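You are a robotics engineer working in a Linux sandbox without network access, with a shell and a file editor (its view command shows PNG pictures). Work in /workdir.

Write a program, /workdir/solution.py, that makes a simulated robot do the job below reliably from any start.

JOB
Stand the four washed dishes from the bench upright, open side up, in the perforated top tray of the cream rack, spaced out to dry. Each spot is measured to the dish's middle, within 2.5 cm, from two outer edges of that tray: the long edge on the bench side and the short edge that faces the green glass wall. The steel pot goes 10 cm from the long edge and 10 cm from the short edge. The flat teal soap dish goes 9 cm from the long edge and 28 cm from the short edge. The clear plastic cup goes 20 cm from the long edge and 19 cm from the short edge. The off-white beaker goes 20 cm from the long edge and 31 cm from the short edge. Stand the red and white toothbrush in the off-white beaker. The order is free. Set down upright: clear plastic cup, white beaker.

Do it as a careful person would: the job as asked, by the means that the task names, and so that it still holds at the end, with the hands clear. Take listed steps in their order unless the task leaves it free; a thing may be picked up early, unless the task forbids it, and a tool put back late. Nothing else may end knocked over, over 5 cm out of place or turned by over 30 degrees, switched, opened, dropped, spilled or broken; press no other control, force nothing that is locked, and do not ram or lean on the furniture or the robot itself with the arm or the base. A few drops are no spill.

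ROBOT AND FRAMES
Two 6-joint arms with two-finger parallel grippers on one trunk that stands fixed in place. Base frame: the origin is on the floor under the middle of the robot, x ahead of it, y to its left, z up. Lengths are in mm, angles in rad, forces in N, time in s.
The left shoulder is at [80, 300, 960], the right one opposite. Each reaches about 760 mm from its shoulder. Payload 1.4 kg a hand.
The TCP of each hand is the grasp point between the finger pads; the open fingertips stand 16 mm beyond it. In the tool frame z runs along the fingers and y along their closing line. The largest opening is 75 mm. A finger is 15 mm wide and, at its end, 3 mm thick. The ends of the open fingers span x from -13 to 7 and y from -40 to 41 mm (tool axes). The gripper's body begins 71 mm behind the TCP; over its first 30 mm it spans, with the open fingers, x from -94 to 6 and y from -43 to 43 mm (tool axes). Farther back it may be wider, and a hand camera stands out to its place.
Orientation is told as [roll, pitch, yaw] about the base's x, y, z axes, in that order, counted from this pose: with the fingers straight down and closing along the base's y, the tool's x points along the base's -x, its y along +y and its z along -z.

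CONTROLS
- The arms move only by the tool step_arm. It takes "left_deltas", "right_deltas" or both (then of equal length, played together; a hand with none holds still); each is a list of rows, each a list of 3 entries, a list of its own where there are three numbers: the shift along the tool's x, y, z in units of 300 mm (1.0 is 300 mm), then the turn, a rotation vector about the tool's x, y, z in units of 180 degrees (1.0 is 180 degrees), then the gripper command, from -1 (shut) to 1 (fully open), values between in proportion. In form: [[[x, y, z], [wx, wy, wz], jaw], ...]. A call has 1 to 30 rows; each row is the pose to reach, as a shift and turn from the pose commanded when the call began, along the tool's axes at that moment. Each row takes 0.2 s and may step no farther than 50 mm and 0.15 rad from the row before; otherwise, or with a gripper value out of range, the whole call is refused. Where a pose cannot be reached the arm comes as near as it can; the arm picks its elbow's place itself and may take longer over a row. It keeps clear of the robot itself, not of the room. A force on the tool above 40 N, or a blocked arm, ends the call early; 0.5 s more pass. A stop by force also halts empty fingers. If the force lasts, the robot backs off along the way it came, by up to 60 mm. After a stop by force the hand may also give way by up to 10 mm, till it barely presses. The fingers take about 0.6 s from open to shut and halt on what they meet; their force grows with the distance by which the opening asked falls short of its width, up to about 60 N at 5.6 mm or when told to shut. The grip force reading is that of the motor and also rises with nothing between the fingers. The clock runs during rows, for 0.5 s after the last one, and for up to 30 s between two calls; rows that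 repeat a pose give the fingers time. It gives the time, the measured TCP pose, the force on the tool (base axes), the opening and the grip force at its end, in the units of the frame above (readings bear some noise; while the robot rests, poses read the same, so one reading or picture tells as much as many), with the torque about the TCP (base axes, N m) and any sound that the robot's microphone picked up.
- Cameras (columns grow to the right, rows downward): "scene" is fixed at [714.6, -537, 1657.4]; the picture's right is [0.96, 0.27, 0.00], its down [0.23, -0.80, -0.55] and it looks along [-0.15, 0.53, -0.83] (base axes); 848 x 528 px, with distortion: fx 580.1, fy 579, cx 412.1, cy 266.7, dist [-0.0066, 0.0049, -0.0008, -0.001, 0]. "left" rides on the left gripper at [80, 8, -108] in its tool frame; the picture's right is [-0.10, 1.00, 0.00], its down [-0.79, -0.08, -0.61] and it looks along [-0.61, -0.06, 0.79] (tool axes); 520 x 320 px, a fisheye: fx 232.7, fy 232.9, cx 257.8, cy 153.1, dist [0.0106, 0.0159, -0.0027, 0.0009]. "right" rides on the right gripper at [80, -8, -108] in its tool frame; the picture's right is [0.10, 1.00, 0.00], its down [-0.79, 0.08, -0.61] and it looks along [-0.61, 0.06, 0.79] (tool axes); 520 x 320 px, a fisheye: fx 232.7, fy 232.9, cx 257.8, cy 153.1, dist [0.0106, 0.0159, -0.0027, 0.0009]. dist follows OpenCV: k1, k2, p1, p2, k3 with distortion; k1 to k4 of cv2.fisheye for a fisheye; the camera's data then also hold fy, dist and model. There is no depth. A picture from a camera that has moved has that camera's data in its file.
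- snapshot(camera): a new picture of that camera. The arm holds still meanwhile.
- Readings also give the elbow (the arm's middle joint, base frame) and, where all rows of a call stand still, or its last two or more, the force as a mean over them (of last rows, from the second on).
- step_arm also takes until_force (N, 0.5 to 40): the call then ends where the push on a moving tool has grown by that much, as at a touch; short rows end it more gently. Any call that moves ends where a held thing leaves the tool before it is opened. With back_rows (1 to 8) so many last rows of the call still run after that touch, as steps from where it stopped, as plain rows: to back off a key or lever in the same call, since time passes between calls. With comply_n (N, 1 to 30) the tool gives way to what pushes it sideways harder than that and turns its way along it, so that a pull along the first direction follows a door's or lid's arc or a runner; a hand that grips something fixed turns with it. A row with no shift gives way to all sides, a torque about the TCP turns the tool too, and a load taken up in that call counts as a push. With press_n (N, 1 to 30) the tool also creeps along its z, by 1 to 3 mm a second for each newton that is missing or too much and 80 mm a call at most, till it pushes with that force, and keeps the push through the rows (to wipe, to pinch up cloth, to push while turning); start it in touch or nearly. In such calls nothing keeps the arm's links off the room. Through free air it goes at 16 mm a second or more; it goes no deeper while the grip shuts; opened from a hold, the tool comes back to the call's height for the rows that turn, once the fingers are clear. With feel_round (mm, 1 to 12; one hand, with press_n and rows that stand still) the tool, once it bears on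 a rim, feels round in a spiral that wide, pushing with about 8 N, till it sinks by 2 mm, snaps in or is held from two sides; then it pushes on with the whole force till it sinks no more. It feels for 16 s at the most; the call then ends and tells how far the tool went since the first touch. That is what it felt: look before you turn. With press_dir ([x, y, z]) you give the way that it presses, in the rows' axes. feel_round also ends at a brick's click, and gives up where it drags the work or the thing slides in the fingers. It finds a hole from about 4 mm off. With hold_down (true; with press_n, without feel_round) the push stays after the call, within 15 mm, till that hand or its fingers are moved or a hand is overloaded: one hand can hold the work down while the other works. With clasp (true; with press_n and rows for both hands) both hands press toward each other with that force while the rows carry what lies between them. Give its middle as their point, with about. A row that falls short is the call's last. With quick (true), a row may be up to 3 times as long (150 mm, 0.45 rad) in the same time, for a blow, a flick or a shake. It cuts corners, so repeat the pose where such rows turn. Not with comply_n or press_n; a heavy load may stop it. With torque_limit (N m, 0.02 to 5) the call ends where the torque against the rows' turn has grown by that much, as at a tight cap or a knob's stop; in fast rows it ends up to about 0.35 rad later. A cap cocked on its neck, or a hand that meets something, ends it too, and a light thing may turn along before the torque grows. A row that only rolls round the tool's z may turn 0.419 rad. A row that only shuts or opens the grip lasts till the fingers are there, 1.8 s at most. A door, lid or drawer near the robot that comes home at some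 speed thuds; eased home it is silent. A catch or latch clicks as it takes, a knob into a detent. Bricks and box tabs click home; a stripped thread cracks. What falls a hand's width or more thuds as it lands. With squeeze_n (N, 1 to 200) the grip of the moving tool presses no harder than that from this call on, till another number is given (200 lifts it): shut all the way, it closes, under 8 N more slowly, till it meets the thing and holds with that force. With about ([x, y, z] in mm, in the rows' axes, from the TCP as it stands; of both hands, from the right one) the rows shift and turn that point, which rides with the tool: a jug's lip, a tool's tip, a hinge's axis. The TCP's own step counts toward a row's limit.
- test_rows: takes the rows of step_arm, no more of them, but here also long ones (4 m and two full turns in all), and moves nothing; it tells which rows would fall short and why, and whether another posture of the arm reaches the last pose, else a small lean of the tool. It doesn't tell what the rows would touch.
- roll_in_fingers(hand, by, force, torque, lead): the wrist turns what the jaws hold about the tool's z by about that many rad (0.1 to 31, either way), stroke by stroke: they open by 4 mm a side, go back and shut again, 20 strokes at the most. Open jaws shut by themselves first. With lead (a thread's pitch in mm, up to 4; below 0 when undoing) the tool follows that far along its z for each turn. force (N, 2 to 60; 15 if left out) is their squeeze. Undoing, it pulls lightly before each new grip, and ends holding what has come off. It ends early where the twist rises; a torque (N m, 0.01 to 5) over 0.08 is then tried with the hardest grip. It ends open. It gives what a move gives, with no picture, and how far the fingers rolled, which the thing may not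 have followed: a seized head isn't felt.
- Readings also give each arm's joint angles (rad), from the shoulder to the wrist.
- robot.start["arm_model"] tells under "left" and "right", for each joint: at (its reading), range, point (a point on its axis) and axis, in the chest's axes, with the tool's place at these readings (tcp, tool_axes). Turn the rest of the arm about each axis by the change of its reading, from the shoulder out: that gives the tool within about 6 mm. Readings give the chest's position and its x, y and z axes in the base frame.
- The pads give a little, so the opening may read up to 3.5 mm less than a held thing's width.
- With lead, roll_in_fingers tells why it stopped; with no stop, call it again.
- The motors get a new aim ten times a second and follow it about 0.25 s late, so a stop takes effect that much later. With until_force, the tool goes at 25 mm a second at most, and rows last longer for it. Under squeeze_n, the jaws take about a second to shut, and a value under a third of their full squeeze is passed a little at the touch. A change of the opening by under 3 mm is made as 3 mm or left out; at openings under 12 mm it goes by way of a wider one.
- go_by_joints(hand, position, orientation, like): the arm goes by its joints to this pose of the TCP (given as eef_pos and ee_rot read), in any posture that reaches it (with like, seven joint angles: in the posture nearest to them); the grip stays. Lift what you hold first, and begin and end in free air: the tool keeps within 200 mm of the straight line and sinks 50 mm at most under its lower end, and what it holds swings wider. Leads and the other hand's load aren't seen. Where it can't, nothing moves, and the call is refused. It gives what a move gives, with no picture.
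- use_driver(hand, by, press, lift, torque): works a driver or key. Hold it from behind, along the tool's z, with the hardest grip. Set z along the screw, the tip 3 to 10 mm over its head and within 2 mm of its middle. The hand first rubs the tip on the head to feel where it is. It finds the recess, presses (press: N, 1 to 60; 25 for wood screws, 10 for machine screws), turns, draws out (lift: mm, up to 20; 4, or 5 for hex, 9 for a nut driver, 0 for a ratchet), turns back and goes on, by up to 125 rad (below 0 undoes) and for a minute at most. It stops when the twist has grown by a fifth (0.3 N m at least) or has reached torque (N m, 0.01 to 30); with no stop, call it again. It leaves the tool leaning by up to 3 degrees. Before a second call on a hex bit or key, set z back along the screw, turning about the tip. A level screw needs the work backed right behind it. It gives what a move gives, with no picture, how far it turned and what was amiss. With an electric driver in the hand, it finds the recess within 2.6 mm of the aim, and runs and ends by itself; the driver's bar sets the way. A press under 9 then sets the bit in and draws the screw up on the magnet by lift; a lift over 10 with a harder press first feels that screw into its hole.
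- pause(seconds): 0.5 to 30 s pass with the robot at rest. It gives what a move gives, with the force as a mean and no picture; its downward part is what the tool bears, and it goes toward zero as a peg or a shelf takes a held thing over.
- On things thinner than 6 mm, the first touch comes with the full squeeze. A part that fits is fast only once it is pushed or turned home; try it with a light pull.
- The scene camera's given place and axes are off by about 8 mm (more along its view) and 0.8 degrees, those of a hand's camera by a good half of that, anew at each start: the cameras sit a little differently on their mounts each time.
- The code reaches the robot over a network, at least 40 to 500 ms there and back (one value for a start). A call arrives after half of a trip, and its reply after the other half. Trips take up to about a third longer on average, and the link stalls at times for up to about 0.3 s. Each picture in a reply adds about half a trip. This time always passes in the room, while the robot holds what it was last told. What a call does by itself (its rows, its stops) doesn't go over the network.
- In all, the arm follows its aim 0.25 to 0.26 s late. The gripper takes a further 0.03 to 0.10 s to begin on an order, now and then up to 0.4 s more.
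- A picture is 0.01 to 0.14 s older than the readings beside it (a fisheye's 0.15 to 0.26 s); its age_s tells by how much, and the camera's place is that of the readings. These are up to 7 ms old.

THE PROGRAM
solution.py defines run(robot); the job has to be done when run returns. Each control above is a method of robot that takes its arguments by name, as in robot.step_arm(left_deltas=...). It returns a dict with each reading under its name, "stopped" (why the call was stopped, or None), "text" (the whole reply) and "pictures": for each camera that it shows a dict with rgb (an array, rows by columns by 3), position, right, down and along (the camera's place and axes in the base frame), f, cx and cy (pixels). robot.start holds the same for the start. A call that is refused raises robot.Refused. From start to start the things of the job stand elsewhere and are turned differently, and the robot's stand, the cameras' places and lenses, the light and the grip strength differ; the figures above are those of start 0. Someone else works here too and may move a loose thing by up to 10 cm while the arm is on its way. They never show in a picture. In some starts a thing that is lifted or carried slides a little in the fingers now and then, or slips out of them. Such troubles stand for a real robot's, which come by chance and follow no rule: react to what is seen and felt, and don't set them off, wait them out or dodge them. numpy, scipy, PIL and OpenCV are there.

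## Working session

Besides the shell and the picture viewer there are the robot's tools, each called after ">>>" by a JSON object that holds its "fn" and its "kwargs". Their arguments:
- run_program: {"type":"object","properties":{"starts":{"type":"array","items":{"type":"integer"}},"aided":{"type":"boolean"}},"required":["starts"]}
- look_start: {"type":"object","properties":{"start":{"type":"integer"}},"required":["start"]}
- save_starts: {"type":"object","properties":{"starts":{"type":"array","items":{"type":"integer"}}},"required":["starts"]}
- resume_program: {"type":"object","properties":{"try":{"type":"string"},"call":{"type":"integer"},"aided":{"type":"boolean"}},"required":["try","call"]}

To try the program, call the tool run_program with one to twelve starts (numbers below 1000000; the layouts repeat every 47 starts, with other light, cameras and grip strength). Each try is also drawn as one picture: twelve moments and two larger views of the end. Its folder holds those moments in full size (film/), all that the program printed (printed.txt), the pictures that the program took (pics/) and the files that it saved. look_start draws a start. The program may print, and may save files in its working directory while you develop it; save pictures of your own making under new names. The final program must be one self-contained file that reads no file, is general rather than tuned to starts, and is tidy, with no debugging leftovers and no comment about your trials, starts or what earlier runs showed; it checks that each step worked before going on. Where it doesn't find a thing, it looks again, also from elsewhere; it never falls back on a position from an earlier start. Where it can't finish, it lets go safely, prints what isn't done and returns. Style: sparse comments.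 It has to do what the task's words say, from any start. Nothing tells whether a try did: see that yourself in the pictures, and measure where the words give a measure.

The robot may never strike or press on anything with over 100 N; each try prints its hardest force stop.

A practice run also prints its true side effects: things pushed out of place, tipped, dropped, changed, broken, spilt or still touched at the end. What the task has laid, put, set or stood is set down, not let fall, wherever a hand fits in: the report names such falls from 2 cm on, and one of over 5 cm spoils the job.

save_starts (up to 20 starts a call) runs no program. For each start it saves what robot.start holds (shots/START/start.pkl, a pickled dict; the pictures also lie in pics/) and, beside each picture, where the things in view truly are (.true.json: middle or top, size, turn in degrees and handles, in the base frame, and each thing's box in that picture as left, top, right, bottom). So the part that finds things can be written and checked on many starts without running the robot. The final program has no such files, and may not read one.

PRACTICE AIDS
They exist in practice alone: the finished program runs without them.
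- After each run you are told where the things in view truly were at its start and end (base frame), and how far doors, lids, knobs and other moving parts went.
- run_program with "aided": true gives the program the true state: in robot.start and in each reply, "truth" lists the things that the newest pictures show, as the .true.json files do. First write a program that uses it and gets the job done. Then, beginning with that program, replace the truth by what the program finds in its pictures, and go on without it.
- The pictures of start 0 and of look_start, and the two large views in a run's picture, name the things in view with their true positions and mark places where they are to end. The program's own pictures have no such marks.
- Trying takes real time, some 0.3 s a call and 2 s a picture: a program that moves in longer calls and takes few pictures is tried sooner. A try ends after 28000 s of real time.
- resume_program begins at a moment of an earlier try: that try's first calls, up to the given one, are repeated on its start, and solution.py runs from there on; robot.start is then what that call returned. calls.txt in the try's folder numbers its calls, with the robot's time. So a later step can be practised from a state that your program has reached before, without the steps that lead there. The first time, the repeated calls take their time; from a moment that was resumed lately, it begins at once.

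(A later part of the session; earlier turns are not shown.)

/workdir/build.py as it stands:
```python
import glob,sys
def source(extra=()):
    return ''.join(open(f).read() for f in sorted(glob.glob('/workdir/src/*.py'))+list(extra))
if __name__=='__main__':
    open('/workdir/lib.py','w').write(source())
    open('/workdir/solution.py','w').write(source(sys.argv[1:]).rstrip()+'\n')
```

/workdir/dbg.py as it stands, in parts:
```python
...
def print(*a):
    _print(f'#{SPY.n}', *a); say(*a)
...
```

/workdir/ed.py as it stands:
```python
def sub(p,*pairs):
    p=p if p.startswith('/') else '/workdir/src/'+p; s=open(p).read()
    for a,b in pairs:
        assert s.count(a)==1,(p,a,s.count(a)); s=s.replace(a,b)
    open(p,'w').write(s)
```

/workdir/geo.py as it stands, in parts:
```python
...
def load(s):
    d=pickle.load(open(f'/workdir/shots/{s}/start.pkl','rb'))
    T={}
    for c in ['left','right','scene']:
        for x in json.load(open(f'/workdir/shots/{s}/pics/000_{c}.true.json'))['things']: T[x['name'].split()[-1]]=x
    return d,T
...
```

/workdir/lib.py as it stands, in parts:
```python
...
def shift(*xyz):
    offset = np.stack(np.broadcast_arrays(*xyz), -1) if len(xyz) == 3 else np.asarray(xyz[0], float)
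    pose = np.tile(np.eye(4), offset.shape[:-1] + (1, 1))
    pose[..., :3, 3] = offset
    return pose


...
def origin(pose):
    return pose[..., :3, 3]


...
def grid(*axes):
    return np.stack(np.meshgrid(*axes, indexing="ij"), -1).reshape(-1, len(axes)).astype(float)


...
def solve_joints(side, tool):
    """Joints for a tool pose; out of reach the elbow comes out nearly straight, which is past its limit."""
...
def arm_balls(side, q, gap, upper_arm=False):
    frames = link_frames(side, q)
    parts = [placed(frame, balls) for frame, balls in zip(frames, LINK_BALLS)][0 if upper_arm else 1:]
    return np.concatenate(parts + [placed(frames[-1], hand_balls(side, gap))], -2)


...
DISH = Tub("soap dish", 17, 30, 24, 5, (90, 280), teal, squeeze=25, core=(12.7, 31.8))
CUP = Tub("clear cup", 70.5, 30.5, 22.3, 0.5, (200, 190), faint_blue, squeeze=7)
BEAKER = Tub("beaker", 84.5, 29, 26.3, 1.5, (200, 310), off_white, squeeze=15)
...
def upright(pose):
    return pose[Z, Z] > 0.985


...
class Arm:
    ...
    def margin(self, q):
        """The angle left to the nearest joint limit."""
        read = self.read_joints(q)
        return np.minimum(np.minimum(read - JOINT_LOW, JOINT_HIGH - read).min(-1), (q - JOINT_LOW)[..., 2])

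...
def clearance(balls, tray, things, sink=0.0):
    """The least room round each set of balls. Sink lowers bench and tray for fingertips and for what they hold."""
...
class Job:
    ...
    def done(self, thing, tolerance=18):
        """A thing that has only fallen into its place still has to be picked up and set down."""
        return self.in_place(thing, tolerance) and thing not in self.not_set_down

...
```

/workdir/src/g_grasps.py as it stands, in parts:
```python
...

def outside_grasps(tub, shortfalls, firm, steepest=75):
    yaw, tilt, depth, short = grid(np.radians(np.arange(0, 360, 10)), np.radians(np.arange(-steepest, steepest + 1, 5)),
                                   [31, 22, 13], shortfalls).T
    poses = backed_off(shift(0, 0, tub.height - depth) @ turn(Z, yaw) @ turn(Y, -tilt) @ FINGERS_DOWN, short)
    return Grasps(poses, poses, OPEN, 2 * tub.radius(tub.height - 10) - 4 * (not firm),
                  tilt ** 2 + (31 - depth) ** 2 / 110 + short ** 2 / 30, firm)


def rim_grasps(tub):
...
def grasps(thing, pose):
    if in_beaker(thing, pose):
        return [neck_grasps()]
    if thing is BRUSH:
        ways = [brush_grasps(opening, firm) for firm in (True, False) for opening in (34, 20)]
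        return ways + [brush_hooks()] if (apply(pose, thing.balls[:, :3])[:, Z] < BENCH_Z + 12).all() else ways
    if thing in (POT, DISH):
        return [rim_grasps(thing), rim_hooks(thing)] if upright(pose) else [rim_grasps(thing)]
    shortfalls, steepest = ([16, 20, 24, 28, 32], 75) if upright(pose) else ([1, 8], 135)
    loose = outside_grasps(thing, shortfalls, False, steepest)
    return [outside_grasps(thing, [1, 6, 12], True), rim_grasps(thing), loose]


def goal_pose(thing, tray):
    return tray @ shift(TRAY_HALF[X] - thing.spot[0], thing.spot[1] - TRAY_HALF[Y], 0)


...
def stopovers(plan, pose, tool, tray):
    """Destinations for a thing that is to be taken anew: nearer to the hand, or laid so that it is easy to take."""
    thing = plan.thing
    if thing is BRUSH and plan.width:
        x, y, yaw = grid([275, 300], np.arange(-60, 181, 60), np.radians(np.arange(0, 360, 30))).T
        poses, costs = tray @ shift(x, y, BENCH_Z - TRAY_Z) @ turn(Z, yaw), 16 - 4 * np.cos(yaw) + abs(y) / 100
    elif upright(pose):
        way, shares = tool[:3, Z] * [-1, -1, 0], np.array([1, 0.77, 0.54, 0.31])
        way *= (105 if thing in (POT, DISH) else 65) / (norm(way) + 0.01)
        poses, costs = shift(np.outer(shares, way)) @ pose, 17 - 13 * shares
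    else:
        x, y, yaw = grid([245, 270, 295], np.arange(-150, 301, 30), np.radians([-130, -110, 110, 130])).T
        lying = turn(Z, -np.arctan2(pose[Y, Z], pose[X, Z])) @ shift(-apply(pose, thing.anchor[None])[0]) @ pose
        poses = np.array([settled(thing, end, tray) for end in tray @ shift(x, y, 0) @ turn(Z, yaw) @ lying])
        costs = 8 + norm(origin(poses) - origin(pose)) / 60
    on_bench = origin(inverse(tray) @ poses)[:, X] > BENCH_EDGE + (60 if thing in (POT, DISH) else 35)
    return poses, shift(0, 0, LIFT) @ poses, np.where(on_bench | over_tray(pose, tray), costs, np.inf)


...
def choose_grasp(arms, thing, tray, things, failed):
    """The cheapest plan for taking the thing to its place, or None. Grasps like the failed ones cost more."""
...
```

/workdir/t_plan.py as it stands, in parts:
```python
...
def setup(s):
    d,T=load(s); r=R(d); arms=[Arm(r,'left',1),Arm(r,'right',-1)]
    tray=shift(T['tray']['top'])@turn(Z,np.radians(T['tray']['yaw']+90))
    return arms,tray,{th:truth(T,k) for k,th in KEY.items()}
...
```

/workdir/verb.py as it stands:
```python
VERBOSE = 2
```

```bash
cd /workdir; cat > /tmp/e1.py <<'EOF'
from ed import sub
sub('g_grasps.py',("""    shortfalls, steepest = ([16, 20, 24, 28, 32], 75) if upright(pose) else ([1, 8], 135)
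    loose = outside_grasps(thing, shortfalls, False, steepest)
    return [outside_grasps(thing, [1, 6, 12], True), rim_grasps(thing), loose]
""","""    if upright(pose):
        loose = outside_grasps(thing, np.arange(50, 81, 2.5), [22, 13, 10, 7], [12, 15, 18, 21, 24, 27], False)
    else:
        loose = outside_grasps(thing, np.arange(-135, 136, 5), [31, 22, 13], [1, 8], False)
    return [outside_grasps(thing, np.arange(-75, 76, 5), [31, 22, 13], [1, 6, 12], True), rim_grasps(thing), loose]
"""),
("""def outside_grasps(tub, shortfalls, firm, steepest=75):
    yaw, tilt, depth, short = grid(np.radians(np.arange(0, 360, 10)), np.radians(np.arange(-steepest, steepest + 1, 5)),
                                   [31, 22, 13], shortfalls).T
""","""def outside_grasps(tub, tilts, depths, shortfalls, firm):
    yaw, tilt, depth, short = grid(np.radians(np.arange(0, 360, 10)), np.radians(tilts), depths, shortfalls).T
"""),(" - 4 * (not firm),",","))
EOF
python3 /tmp/e1.py; python3 build.py; cat > t_fb2.py <<'EOF'
from t_reach import *
def show(arms,tray,things):
    b=choose_grasp(arms,BEAKER,tray,things,[])
    if not b: return None
    a=b.arrival; short=-(origin(a)[:2]@a[:2,2])/(a[:2,2]@a[:2,2]); tool=things[BEAKER]@a; q=solve_joints(b.arm.side,tool)
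    return b.firm,'short',round(short),'tilt',round(np.degrees(np.arccos(-a[2,2])),1),'depth',round(84.5-(a[2,3]+short*a[2,2])),'margin',b.arm.margin(q).round(2),'room',clearance(arm_balls(b.arm.side,q,75),tray,{},30).round()
arms,tray,things=setup(24); things[DISH]=goal_pose(DISH,tray); things[CUP]=goal_pose(CUP,tray); print(show(arms,tray,things))
arms,tray,things=setup(28); things[DISH]=goal_pose(DISH,tray); things[CUP]=goal_pose(CUP,tray)
for r in range(736,782,4):
    things[BEAKER]=shift(80+np.sqrt(r*r-117**2),300,800); print(r,show(arms,tray,things))
EOF
python3 t_fb2.py
```

```text
(False, 'short', 15, 'tilt', np.float64(77.5), 'depth', 7, 'margin', np.float64(0.04), 'room', np.float64(8.0))
736 (True, 'short', 6, 'tilt', np.float64(70.0), 'depth', 13, 'margin', np.float64(0.06), 'room', np.float64(19.0))
740 (True, 'short', 12, 'tilt', np.float64(70.0), 'depth', 13, 'margin', np.float64(0.1), 'room', np.float64(21.0))
744 (True, 'short', 6, 'tilt', np.float64(75.0), 'depth', 13, 'margin', np.float64(0.14), 'room', np.float64(6.0))
748 (True, 'short', 12, 'tilt', np.float64(75.0), 'depth', 13, 'margin', np.float64(0.18), 'room', np.float64(8.0))
752 (True, 'short', 12, 'tilt', np.float64(75.0), 'depth', 13, 'margin', np.float64(0.07), 'room', np.float64(8.0))
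756 (False, 'short', 15, 'tilt', np.float64(75.0), 'depth', 7, 'margin', np.float64(0.03), 'room', np.float64(15.0))
760 (False, 'short', 21, 'tilt', np.float64(75.0), 'depth', 7, 'margin', np.float64(0.08), 'room', np.float64(16.0))
764 (False, 'short', 24, 'tilt', np.float64(75.0), 'depth', 7, 'margin', np.float64(0.04), 'room', np.float64(17.0))
768 (False, 'short', 24, 'tilt', np.float64(77.5), 'depth', 7, 'margin', np.float64(0.08), 'room', np.float64(10.0))
772 (False, 'short', 27, 'tilt', np.float64(77.5), 'depth', 7, 'margin', np.float64(0.04), 'room', np.float64(11.0))
776 (False, 'short', 27, 'tilt', np.float64(80.0), 'depth', 7, 'margin', np.float64(0.05), 'room', np.float64(3.0))
780 None
```

```bash
cd /workdir && cat > beakertest.py <<'EOF'

Job.next_plan = lambda job: None if job.done(BEAKER) or BEAKER in job.missing or job.tries[BEAKER] > 4 else choose_grasp(job.arms, BEAKER, job.tray, job.things, job.failed)
EOF
python3 build.py verb.py dbg.py beakertest.py
```

```text
(no output)
```

>>> {"fn": "run_program", "kwargs": {"starts": [24,118,165,212,259,306], "aided": true}}

```text
start 24: the program ran to its end; ended at 122 s after 48 calls; force stops 0; side effects: brush cup tipped; picture: runs/066_start24/film.png
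truly, at the start (base frame, mm): steel pot middle [728.0, -210.0, 826.0], turned -90.0 degrees; top rack tray top [440.0, 0.0, 820.0], turned -90.0 degrees; soap dish middle [707.0, 261.0, 808.0], turned -90.0 degrees; clear dosing cup middle [697.0, -60.0, 835.0], turned -90.0 degrees; white beaker middle [810.0, 128.0, 843.0], turned -41.0 degrees; old toothbrush middle [715.0, 3.0, 805.0], turned -90.0 degrees
truly, at the end (base frame, mm): steel pot middle [728.0, -210.0, 826.0], turned -90.0 degrees; top rack tray top [440.0, 0.0, 820.0], turned -90.0 degrees; soap dish middle [707.0, 261.0, 808.0], turned -90.0 degrees; clear dosing cup middle [697.0, -60.0, 835.0], turned -90.0 degrees; white beaker middle [747.0, 105.0, 829.0], turned -67.0 degrees; old toothbrush middle [715.0, 3.0, 805.0], turned -90.0 degrees
truly, parts that move: frosted sliding door slides from 0 (shut) to 650 (open) mm: 650 at the start, 650 to 650 on the way, 650 at the end; green bench drawer slides from 0 (shut) to 330 (open) mm: 0 at the start, 0 to 0 on the way, 0 at the end
#40 the beaker has been moved
#48 Not done: soap dish, clear cup, beaker, toothbrush, steel pot
#48 time 142 cpu 25

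start 118: the program ran to its end; ended at 179 s after 96 calls; force stops 0; side effects: none; picture: runs/066_start118/film.png
truly, at the start (base frame, mm): steel pot middle [728.0, -210.0, 826.0], turned -90.0 degrees; top rack tray top [440.0, 0.0, 820.0], turned -90.0 degrees; soap dish middle [707.0, 261.0, 808.0], turned -90.0 degrees; clear dosing cup middle [697.0, -60.0, 835.0], turned -90.0 degrees; white beaker middle [810.0, 128.0, 843.0], turned -41.0 degrees; old toothbrush middle [715.0, 3.0, 805.0], turned -90.0 degrees
truly, at the end (base frame, mm): steel pot middle [728.0, -210.0, 826.0], turned -90.0 degrees; top rack tray top [440.0, 0.0, 820.0], turned -90.0 degrees; soap dish middle [707.0, 261.0, 808.0], turned -90.0 degrees; clear dosing cup middle [697.0, -60.0, 835.0], turned -90.0 degrees; white beaker middle [375.0, 121.0, 863.0], turned -100.0 degrees; old toothbrush middle [715.0, 3.0, 805.0], turned -90.0 degrees; frosted sliding door middle [111.0, -727.0, 1021.0], slid to 650.0 (shut 0.0, open 650.0)
truly, parts that move: frosted sliding door slides from 0 (shut) to 650 (open) mm: 650 at the start, 650 to 650 on the way, 650 at the end
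#96 Not done: soap dish, clear cup, toothbrush, steel pot
#96 time 224 cpu 30

start 165: the program ran to its end; ended at 172 s after 98 calls; force stops 0; side effects: none; picture: runs/066_start165/film.png
truly, at the start (base frame, mm): steel pot middle [728.0, -210.0, 826.0], turned -90.0 degrees; top rack tray top [440.0, 0.0, 820.0], turned -90.0 degrees; soap dish middle [707.0, 261.0, 808.0], turned -90.0 degrees; clear dosing cup middle [697.0, -60.0, 835.0], turned -90.0 degrees; white beaker middle [810.0, 128.0, 843.0], turned -41.0 degrees; old toothbrush middle [715.0, 3.0, 805.0], turned -90.0 degrees
truly, at the end (base frame, mm): steel pot middle [728.0, -210.0, 826.0], turned -90.0 degrees; top rack tray top [440.0, 0.0, 820.0], turned -90.0 degrees; soap dish middle [713.0, 260.0, 808.0], turned -86.0 degrees; clear dosing cup middle [697.0, -60.0, 835.0], turned -90.0 degrees; white beaker middle [376.0, 118.0, 863.0], turned -102.0 degrees; old toothbrush middle [715.0, 3.0, 805.0], turned -90.0 degrees; frosted sliding door middle [111.0, -727.0, 1021.0], slid to 650.0 (shut 0.0, open 650.0)
truly, parts that move: frosted sliding door slides from 0 (shut) to 650 (open) mm: 650 at the start, 650 to 650 on the way, 650 at the end; green bench drawer slides from 0 (shut) to 330 (open) mm: 0 at the start, 0 to 0 on the way, 0 at the end
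#98 Not done: soap dish, clear cup, toothbrush, steel pot
#98 time 225 cpu 30

start 212: the program ran to its end; ended at 185 s after 98 calls; force stops 0; side effects: none; picture: runs/066_start212/film.png
truly, at the start (base frame, mm): steel pot middle [728.0, -210.0, 826.0], turned -90.0 degrees; top rack tray top [440.0, 0.0, 820.0], turned -90.0 degrees; soap dish middle [707.0, 261.0, 808.0], turned -90.0 degrees; clear dosing cup middle [697.0, -60.0, 835.0], turned -90.0 degrees; white beaker middle [810.0, 128.0, 843.0], turned -41.0 degrees; old toothbrush middle [715.0, 3.0, 805.0], turned -90.0 degrees
truly, at the end (base frame, mm): steel pot middle [728.0, -210.0, 826.0], turned -90.0 degrees; top rack tray top [440.0, 0.0, 820.0], turned -90.0 degrees; soap dish middle [707.0, 261.0, 808.0], turned -90.0 degrees; clear dosing cup middle [697.0, -60.0, 835.0], turned -90.0 degrees; white beaker middle [376.0, 117.0, 863.0], turned -99.0 degrees; old toothbrush middle [715.0, 3.0, 805.0], turned -90.0 degrees; frosted sliding door middle [111.0, -727.0, 1021.0], slid to 650.0 (shut 0.0, open 650.0)
truly, parts that move: frosted sliding door slides from 0 (shut) to 650 (open) mm: 650 at the start, 650 to 650 on the way, 650 at the end; green bench drawer slides from 0 (shut) to 330 (open) mm: 0 at the start, 0 to 0 on the way, 0 at the end
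#98 Not done: soap dish, clear cup, toothbrush, steel pot
#98 time 232 cpu 28

start 259: the program ran to its end; ended at 156 s after 96 calls; force stops 0; side effects: none; picture: runs/066_start259/film.png
truly, at the start (base frame, mm): steel pot middle [728.0, -210.0, 826.0], turned -90.0 degrees; top rack tray top [440.0, 0.0, 820.0], turned -90.0 degrees; soap dish middle [707.0, 261.0, 808.0], turned -90.0 degrees; clear dosing cup middle [697.0, -60.0, 835.0], turned -90.0 degrees; white beaker middle [810.0, 128.0, 843.0], turned -41.0 degrees; old toothbrush middle [715.0, 3.0, 805.0], turned -90.0 degrees
truly, at the end (base frame, mm): steel pot middle [728.0, -210.0, 826.0], turned -90.0 degrees; top rack tray top [440.0, 0.0, 820.0], turned -90.0 degrees; soap dish middle [714.0, 260.0, 808.0], turned -86.0 degrees; clear dosing cup middle [697.0, -60.0, 835.0], turned -90.0 degrees; white beaker middle [381.0, 119.0, 863.0], turned -98.0 degrees; old toothbrush middle [715.0, 3.0, 805.0], turned -90.0 degrees
truly, parts that move: frosted sliding door slides from 0 (shut) to 650 (open) mm: 650 at the start, 650 to 650 on the way, 650 at the end; green bench drawer slides from 0 (shut) to 330 (open) mm: 0 at the start, 0 to 0 on the way, 0 at the end
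#96 Not done: soap dish, clear cup, toothbrush, steel pot
#96 time 206 cpu 29

start 306: the program ran to its end; ended at 136 s after 73 calls; force stops 0; side effects: none; picture: runs/066_start306/film.png
truly, at the start (base frame, mm): steel pot middle [728.0, -210.0, 826.0], turned -90.0 degrees; top rack tray top [440.0, 0.0, 820.0], turned -90.0 degrees; soap dish middle [707.0, 261.0, 808.0], turned -90.0 degrees; clear dosing cup middle [697.0, -60.0, 835.0], turned -90.0 degrees; white beaker middle [810.0, 128.0, 843.0], turned -41.0 degrees; old toothbrush middle [715.0, 3.0, 805.0], turned -90.0 degrees
truly, at the end (base frame, mm): steel pot middle [728.0, -210.0, 826.0], turned -90.0 degrees; top rack tray top [440.0, 0.0, 820.0], turned -90.0 degrees; soap dish middle [707.0, 261.0, 808.0], turned -90.0 degrees; clear dosing cup middle [697.0, -60.0, 835.0], turned -90.0 degrees; white beaker middle [828.0, 177.0, 843.0], turned -31.0 degrees; old toothbrush middle [715.0, 3.0, 805.0], turned -90.0 degrees
truly, parts that move: frosted sliding door slides from 0 (shut) to 650 (open) mm: 650 at the start, 650 to 650 on the way, 650 at the end; green bench drawer slides from 0 (shut) to 330 (open) mm: 0 at the start, 0 to 0 on the way, 0 at the end
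#68 the beaker has been moved
#73 Not done: soap dish, clear cup, beaker, toothbrush, steel pot
#73 time 178 cpu 32
```

```bash
cd /workdir && cat > tr.py <<'EOF'
import pickle,sys,numpy as np
run,key=sys.argv[1:3]; lo=int(sys.argv[3]); hi=int(sys.argv[4])
L=pickle.load(open(f'/workdir/runs/{run}/log.pkl','rb')); prev=None
for n,k,kw,r in L['log']:
    if not lo<=n<=hi: continue
    T=[(t['centre'],t['tilt']) for t in r.get('truth') or [] if t['name'].endswith(key)]
    h=next((h for h in ('left','right') if h+'_deltas' in kw),None)
    print(n,k,kw.get('camera',''),(h,len(kw[h+'_deltas']),r[h+'_eef_pos'],r[h+'_finger_gap'],r['time_s']) if h else '',T)
EOF
python3 tr.py 066_start24 beaker 36 48; grep -v "send\|unchanged" runs/066_start24/dbg.txt | tail -12 | cut -c1-200; python3 tr.py 066_start306 beaker 36 73;  grep -v "send\|unchanged" runs/066_start306/dbg.txt | tail -22 | cut -c1-200
```

```text
36 snapshot scene  [([810.0, 128.0, 843.0], 0)]
37 step_arm  ('left', 14, [719.7, 314.8, 989.0], 75.0, 92.8) [([810.0, 128.0, 843.0], 0)]
38 step_arm  ('left', 7, [749.9, 152.4, 896.9], 75.0, 95.0) [([778.0, 117.0, 843.0], 0)]
39 snapshot left  [([777.0, 116.0, 843.0], 1)]
40 snapshot scene  [([763.0, 110.0, 849.0], 29)]
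41 step_arm  ('left', 4, [749.6, 149.7, 898.4], 75.0, 97.0) [([747.0, 105.0, 829.0], 87)]
42 step_arm  ('left', 5, [752.0, 147.3, 926.4], 75.0, 98.9) [([747.0, 105.0, 829.0], 87)]
43 step_arm  ('left', 5, [730.7, 153.1, 1024.5], 75.0, 100.6) [([747.0, 105.0, 829.0], 87)]
44 step_arm  ('left', 17, [307.7, 464.3, 1023.0], 75.0, 104.8) [([747.0, 105.0, 829.0], 87)]
45 snapshot scene  [([747.0, 105.0, 829.0], 87)]
46 step_arm  ('left', 15, [636.5, 136.7, 989.3], 75.0, 113.4) [([747.0, 105.0, 829.0], 87)]
47 snapshot left  [([747.0, 105.0, 829.0], 87)]
48 step_arm  ('left', 15, [305.1, 464.8, 1021.5], 75.0, 122.1) [([747.0, 105.0, 829.0], 87)]
#36 SURVEY [('dish', [266.0, 262.0, -20.0], 'err [-0.7  1.1  0.5] tilt 0/0'), ('beaker', [370.0, 128.0, -20.0], 'err [ 0.4 -0.1 -0.8] tilt 0/0'), ('pot', [288.0, -208.0, -20.0], 'err [ 0.4  1.9 -0.2] 
#36 PLAN beaker ('left', 'firm False open 75.0 place 10.1 tilt 78 askew 0', [-17.0, 6.0, 81.0])
#40 the beaker has been moved
#41 grip 75.0 gap 75.0 F 0.0 miss [ 1.2 -1.6  3.3]
#45 locate beaker  stayed 0.09 ([267.0, 88.0, 6.0], 'upright', np.False_, 'surprise', True)
#47 agreed beaker 0.25 [267.0, 88.0, 6.0] False
#47 agreed beaker 0.17 [347.0, 123.0, 6.0] False
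#47 locate beaker hand stayed 0.01 ([267.0, 88.0, 6.0], 'upright', np.False_, 'surprise', True)
#48 SURVEY [('dish', [266.0, 262.0, -20.0], 'err [-0.7  1.1  0.5] tilt 0/0'), ('beaker', [267.0, 88.0, 6.0], 'err [-1.1 -1.6 -1.4] tilt 87/88'), ('pot', [288.0, -209.0, -20.0], 'err [-0.1  1.4 -0.2] t
#48 PLAN beaker None
#48 Not done: soap dish, clear cup, beaker, toothbrush, steel pot
#48 time 142 cpu 25
36 snapshot scene  [([810.0, 128.0, 843.0], 0)]
37 step_arm  ('left', 13, [692.1, 313.9, 931.5], 75.0, 85.9) [([810.0, 128.0, 843.0], 0)]
38 step_arm  ('left', 6, [744.1, 151.6, 892.8], 75.0, 87.7) [([810.0, 128.0, 843.0], 0)]
39 snapshot left  [([810.0, 128.0, 843.0], 0)]
40 snapshot scene  [([810.0, 128.0, 843.0], 0)]
41 step_arm  ('left', 2, [764.7, 143.3, 891.8], 75.0, 89.2) [([810.0, 128.0, 843.0], 0)]
42 snapshot left  [([810.0, 128.0, 843.0], 0)]
43 snapshot scene  [([810.0, 128.0, 843.0], 0)]
44 step_arm  ('left', 2, [779.8, 136.2, 883.0], 75.0, 90.8) [([810.0, 128.0, 843.0], 0)]
45 step_arm  ('left', 1, [780.0, 136.8, 884.3], 75.0, 91.6) [([810.0, 128.0, 843.0], 0)]
46 step_arm  ('left', 3, [790.2, 132.8, 880.6], 75.0, 92.9) [([810.0, 128.0, 843.0], 0)]
47 step_arm  ('left', 1, [790.2, 132.5, 880.1], 59.0, 94.7) [([810.0, 127.0, 843.0], 0)]
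48 step_arm  ('left', 9, [778.4, 135.4, 901.4], 59.0, 97.2) [([797.0, 129.0, 862.0], 1)]
49 step_arm  ('left', 3, [779.5, 137.0, 909.3], 59.0, 98.6) [([797.0, 129.0, 870.0], 1)]
50 snapshot left  [([797.0, 129.0, 870.0], 1)]
51 snapshot scene  [([797.0, 129.0, 870.0], 1)]
52 step_arm  ('left', 3, [757.4, 162.9, 920.6], 57.9, 102.6) [([777.0, 155.0, 882.0], 1)]
53 step_arm  ('left', 2, [743.0, 153.5, 910.9], 57.9, 103.7) [([762.0, 147.0, 873.0], 2)]
54 snapshot left  [([762.0, 147.0, 873.0], 2)]
55 snapshot scene  [([762.0, 147.0, 873.0], 2)]
56 step_arm  ('left', 1, [741.7, 152.6, 910.3], 57.9, 105.6) [([761.0, 146.0, 872.0], 2)]
57 step_arm  ('left', 6, [741.5, 151.6, 886.8], 57.9, 107.4) [([762.0, 145.0, 850.0], 1)]
58 step_arm  ('left', 2, [741.9, 151.5, 882.7], 57.9, 108.5) [([762.0, 144.0, 846.0], 1)]
59 step_arm  ('left', 1, [742.0, 151.1, 882.8], 57.6, 109.3) [([762.0, 144.0, 846.0], 1)]
60 step_arm  ('left', 4, [742.8, 150.5, 885.5], 74.8, 111.0) [([762.0, 143.0, 843.0], 0)]
61 step_arm  ('left', 4, [721.0, 158.1, 899.1], 74.8, 112.4) [([762.0, 143.0, 843.0], 0)]
62 step_arm  ('left', 2, [692.9, 169.0, 904.0], 74.8, 113.5) [([762.0, 143.0, 843.0], 0)]
63 step_arm  ('left', 16, [307.3, 463.9, 1024.1], 74.8, 117.3) [([762.0, 143.0, 843.0], 0)]
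64 snapshot scene  [([762.0, 143.0, 843.0], 0)]
65 step_arm  ('left', 12, [663.1, 297.3, 939.3], 74.8, 125.1) [([762.0, 143.0, 843.0], 0)]
66 step_arm  ('left', 5, [718.4, 169.7, 891.0], 74.8, 126.8) [([828.0, 177.0, 843.0], 0)]
67 snapshot left  [([828.0, 177.0, 843.0], 0)]
68 snapshot scene  [([828.0, 177.0, 843.0], 0)]
69 step_arm  ('left', 4, [718.6, 168.6, 891.8], 74.8, 128.6) [([828.0, 177.0, 843.0], 0)]
70 step_arm  ('left', 5, [721.5, 168.1, 920.2], 74.8, 130.2) [([828.0, 177.0, 843.0], 0)]
71 step_arm  ('left', 5, [698.8, 170.1, 1007.6], 74.8, 131.9) [([828.0, 177.0, 843.0], 0)]
72 step_arm  ('left', 15, [305.9, 460.4, 1023.9], 74.8, 135.6) [([828.0, 177.0, 843.0], 0)]
73 snapshot scene  [([828.0, 177.0, 843.0], 0)]
#43 fit 1 beaker q 0.38 seen 16 ev 4.1 moved [-0.7  0.4 -1.9  0.   0.   0. ] err [-4.6  0.8 -1. ] tilt 0/0
#47 grip 0 gap 59.0 F 11.6 miss [ 0.6 -1.3 -1.4]
#51 fit 2 beaker q 0.50 seen 37 ev 13.5 moved [ 1.7  0.3  2.   1.4 -0.7 -1.2] err [-0.8  1.8  1.8] tilt 1/2
#51 fit 2 beaker q 0.50 seen 37 ev 13.5 moved [ 1.7  0.3  2.   1.4 -0.7 -1. ] err [-0.8  1.8  1.7] tilt 1/2
#55 fit 2 beaker q 0.51 seen 37 ev 14.0 moved [ 0.6 -0.7  0.  -0.4  0.6 -0.3] err [-1.2 -0.3  1.2] tilt 2/1
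#55 fit 2 beaker q 0.51 seen 37 ev 14.0 moved [ 0.6 -0.7  0.  -0.5  0.6 -0.3] err [-1.2 -0.2  1.2] tilt 2/1
#59 down [ 0.4 -1.5  4.2]
#60 grip 75.0 gap 74.8 F 0.0 miss [ 0.9 -1.   2.8]
#64 SURVEY [('dish', [267.0, 262.0, -20.0], 'err [-0.4  1.1  0.5] tilt 0/0'), ('beaker', [322.0, 144.0, -20.0], 'err [-0.2  0.7 -0.8] tilt 0/0'), ('pot', [288.0, -210.0, -20.0], 'err [ 0.   0.1 -0.2] 
#64 PLAN beaker ('left', 'firm True open 75.0 place 0.0 tilt 65 askew 0', [-5.0, 3.0, 65.0])
#68 the beaker has been moved
#69 grip 75.0 gap 74.8 F 0.1 miss [ 1.2 -0.7  2.3]
#73 agreed beaker 0.56 [393.0, 166.0, -15.0] True
#73 agreed beaker 0.62 [388.0, 177.0, -20.0] True
#73 agreed beaker 0.42 [379.0, 215.0, 40.0] False
#73 agreed beaker 0.17 [381.0, 212.0, -20.0] True
#73 agreed beaker 0.56 [386.0, 179.0, -18.0] True
#73 agreed beaker 0.62 [387.0, 177.0, -20.0] True
#73 SURVEY [('dish', [267.0, 262.0, -20.0], 'err [-0.3  0.9  0.5] tilt 0/0'), ('beaker', [387.0, 177.0, -20.0], 'err [-0.8  0.4 -0.8] tilt 0/0'), ('pot', [288.0, -210.0, -20.0], 'err [ 0.   0.1 -0.2] 
#73 PLAN beaker None
#73 Not done: soap dish, clear cup, beaker, toothbrush, steel pot
#73 time 178 cpu 32
```

```bash
cd /workdir && cat build.py && wc -l src/*
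```

```text
import glob,sys
def source(extra=()):
    return ''.join(open(f).read() for f in sorted(glob.glob('/workdir/src/*.py'))+list(extra))
if __name__=='__main__':
    open('/workdir/lib.py','w').write(source())
    open('/workdir/solution.py','w').write(source(sys.argv[1:]).rstrip()+'\n')
  167 src/a_geometry.py
  219 src/b_camera.py
  166 src/c_things.py
  251 src/d_finding.py
  198 src/e_arm.py
   68 src/f_room.py
  212 src/g_grasps.py
   48 src/h_calibration.py
  376 src/i_job.py
 1705 total
```

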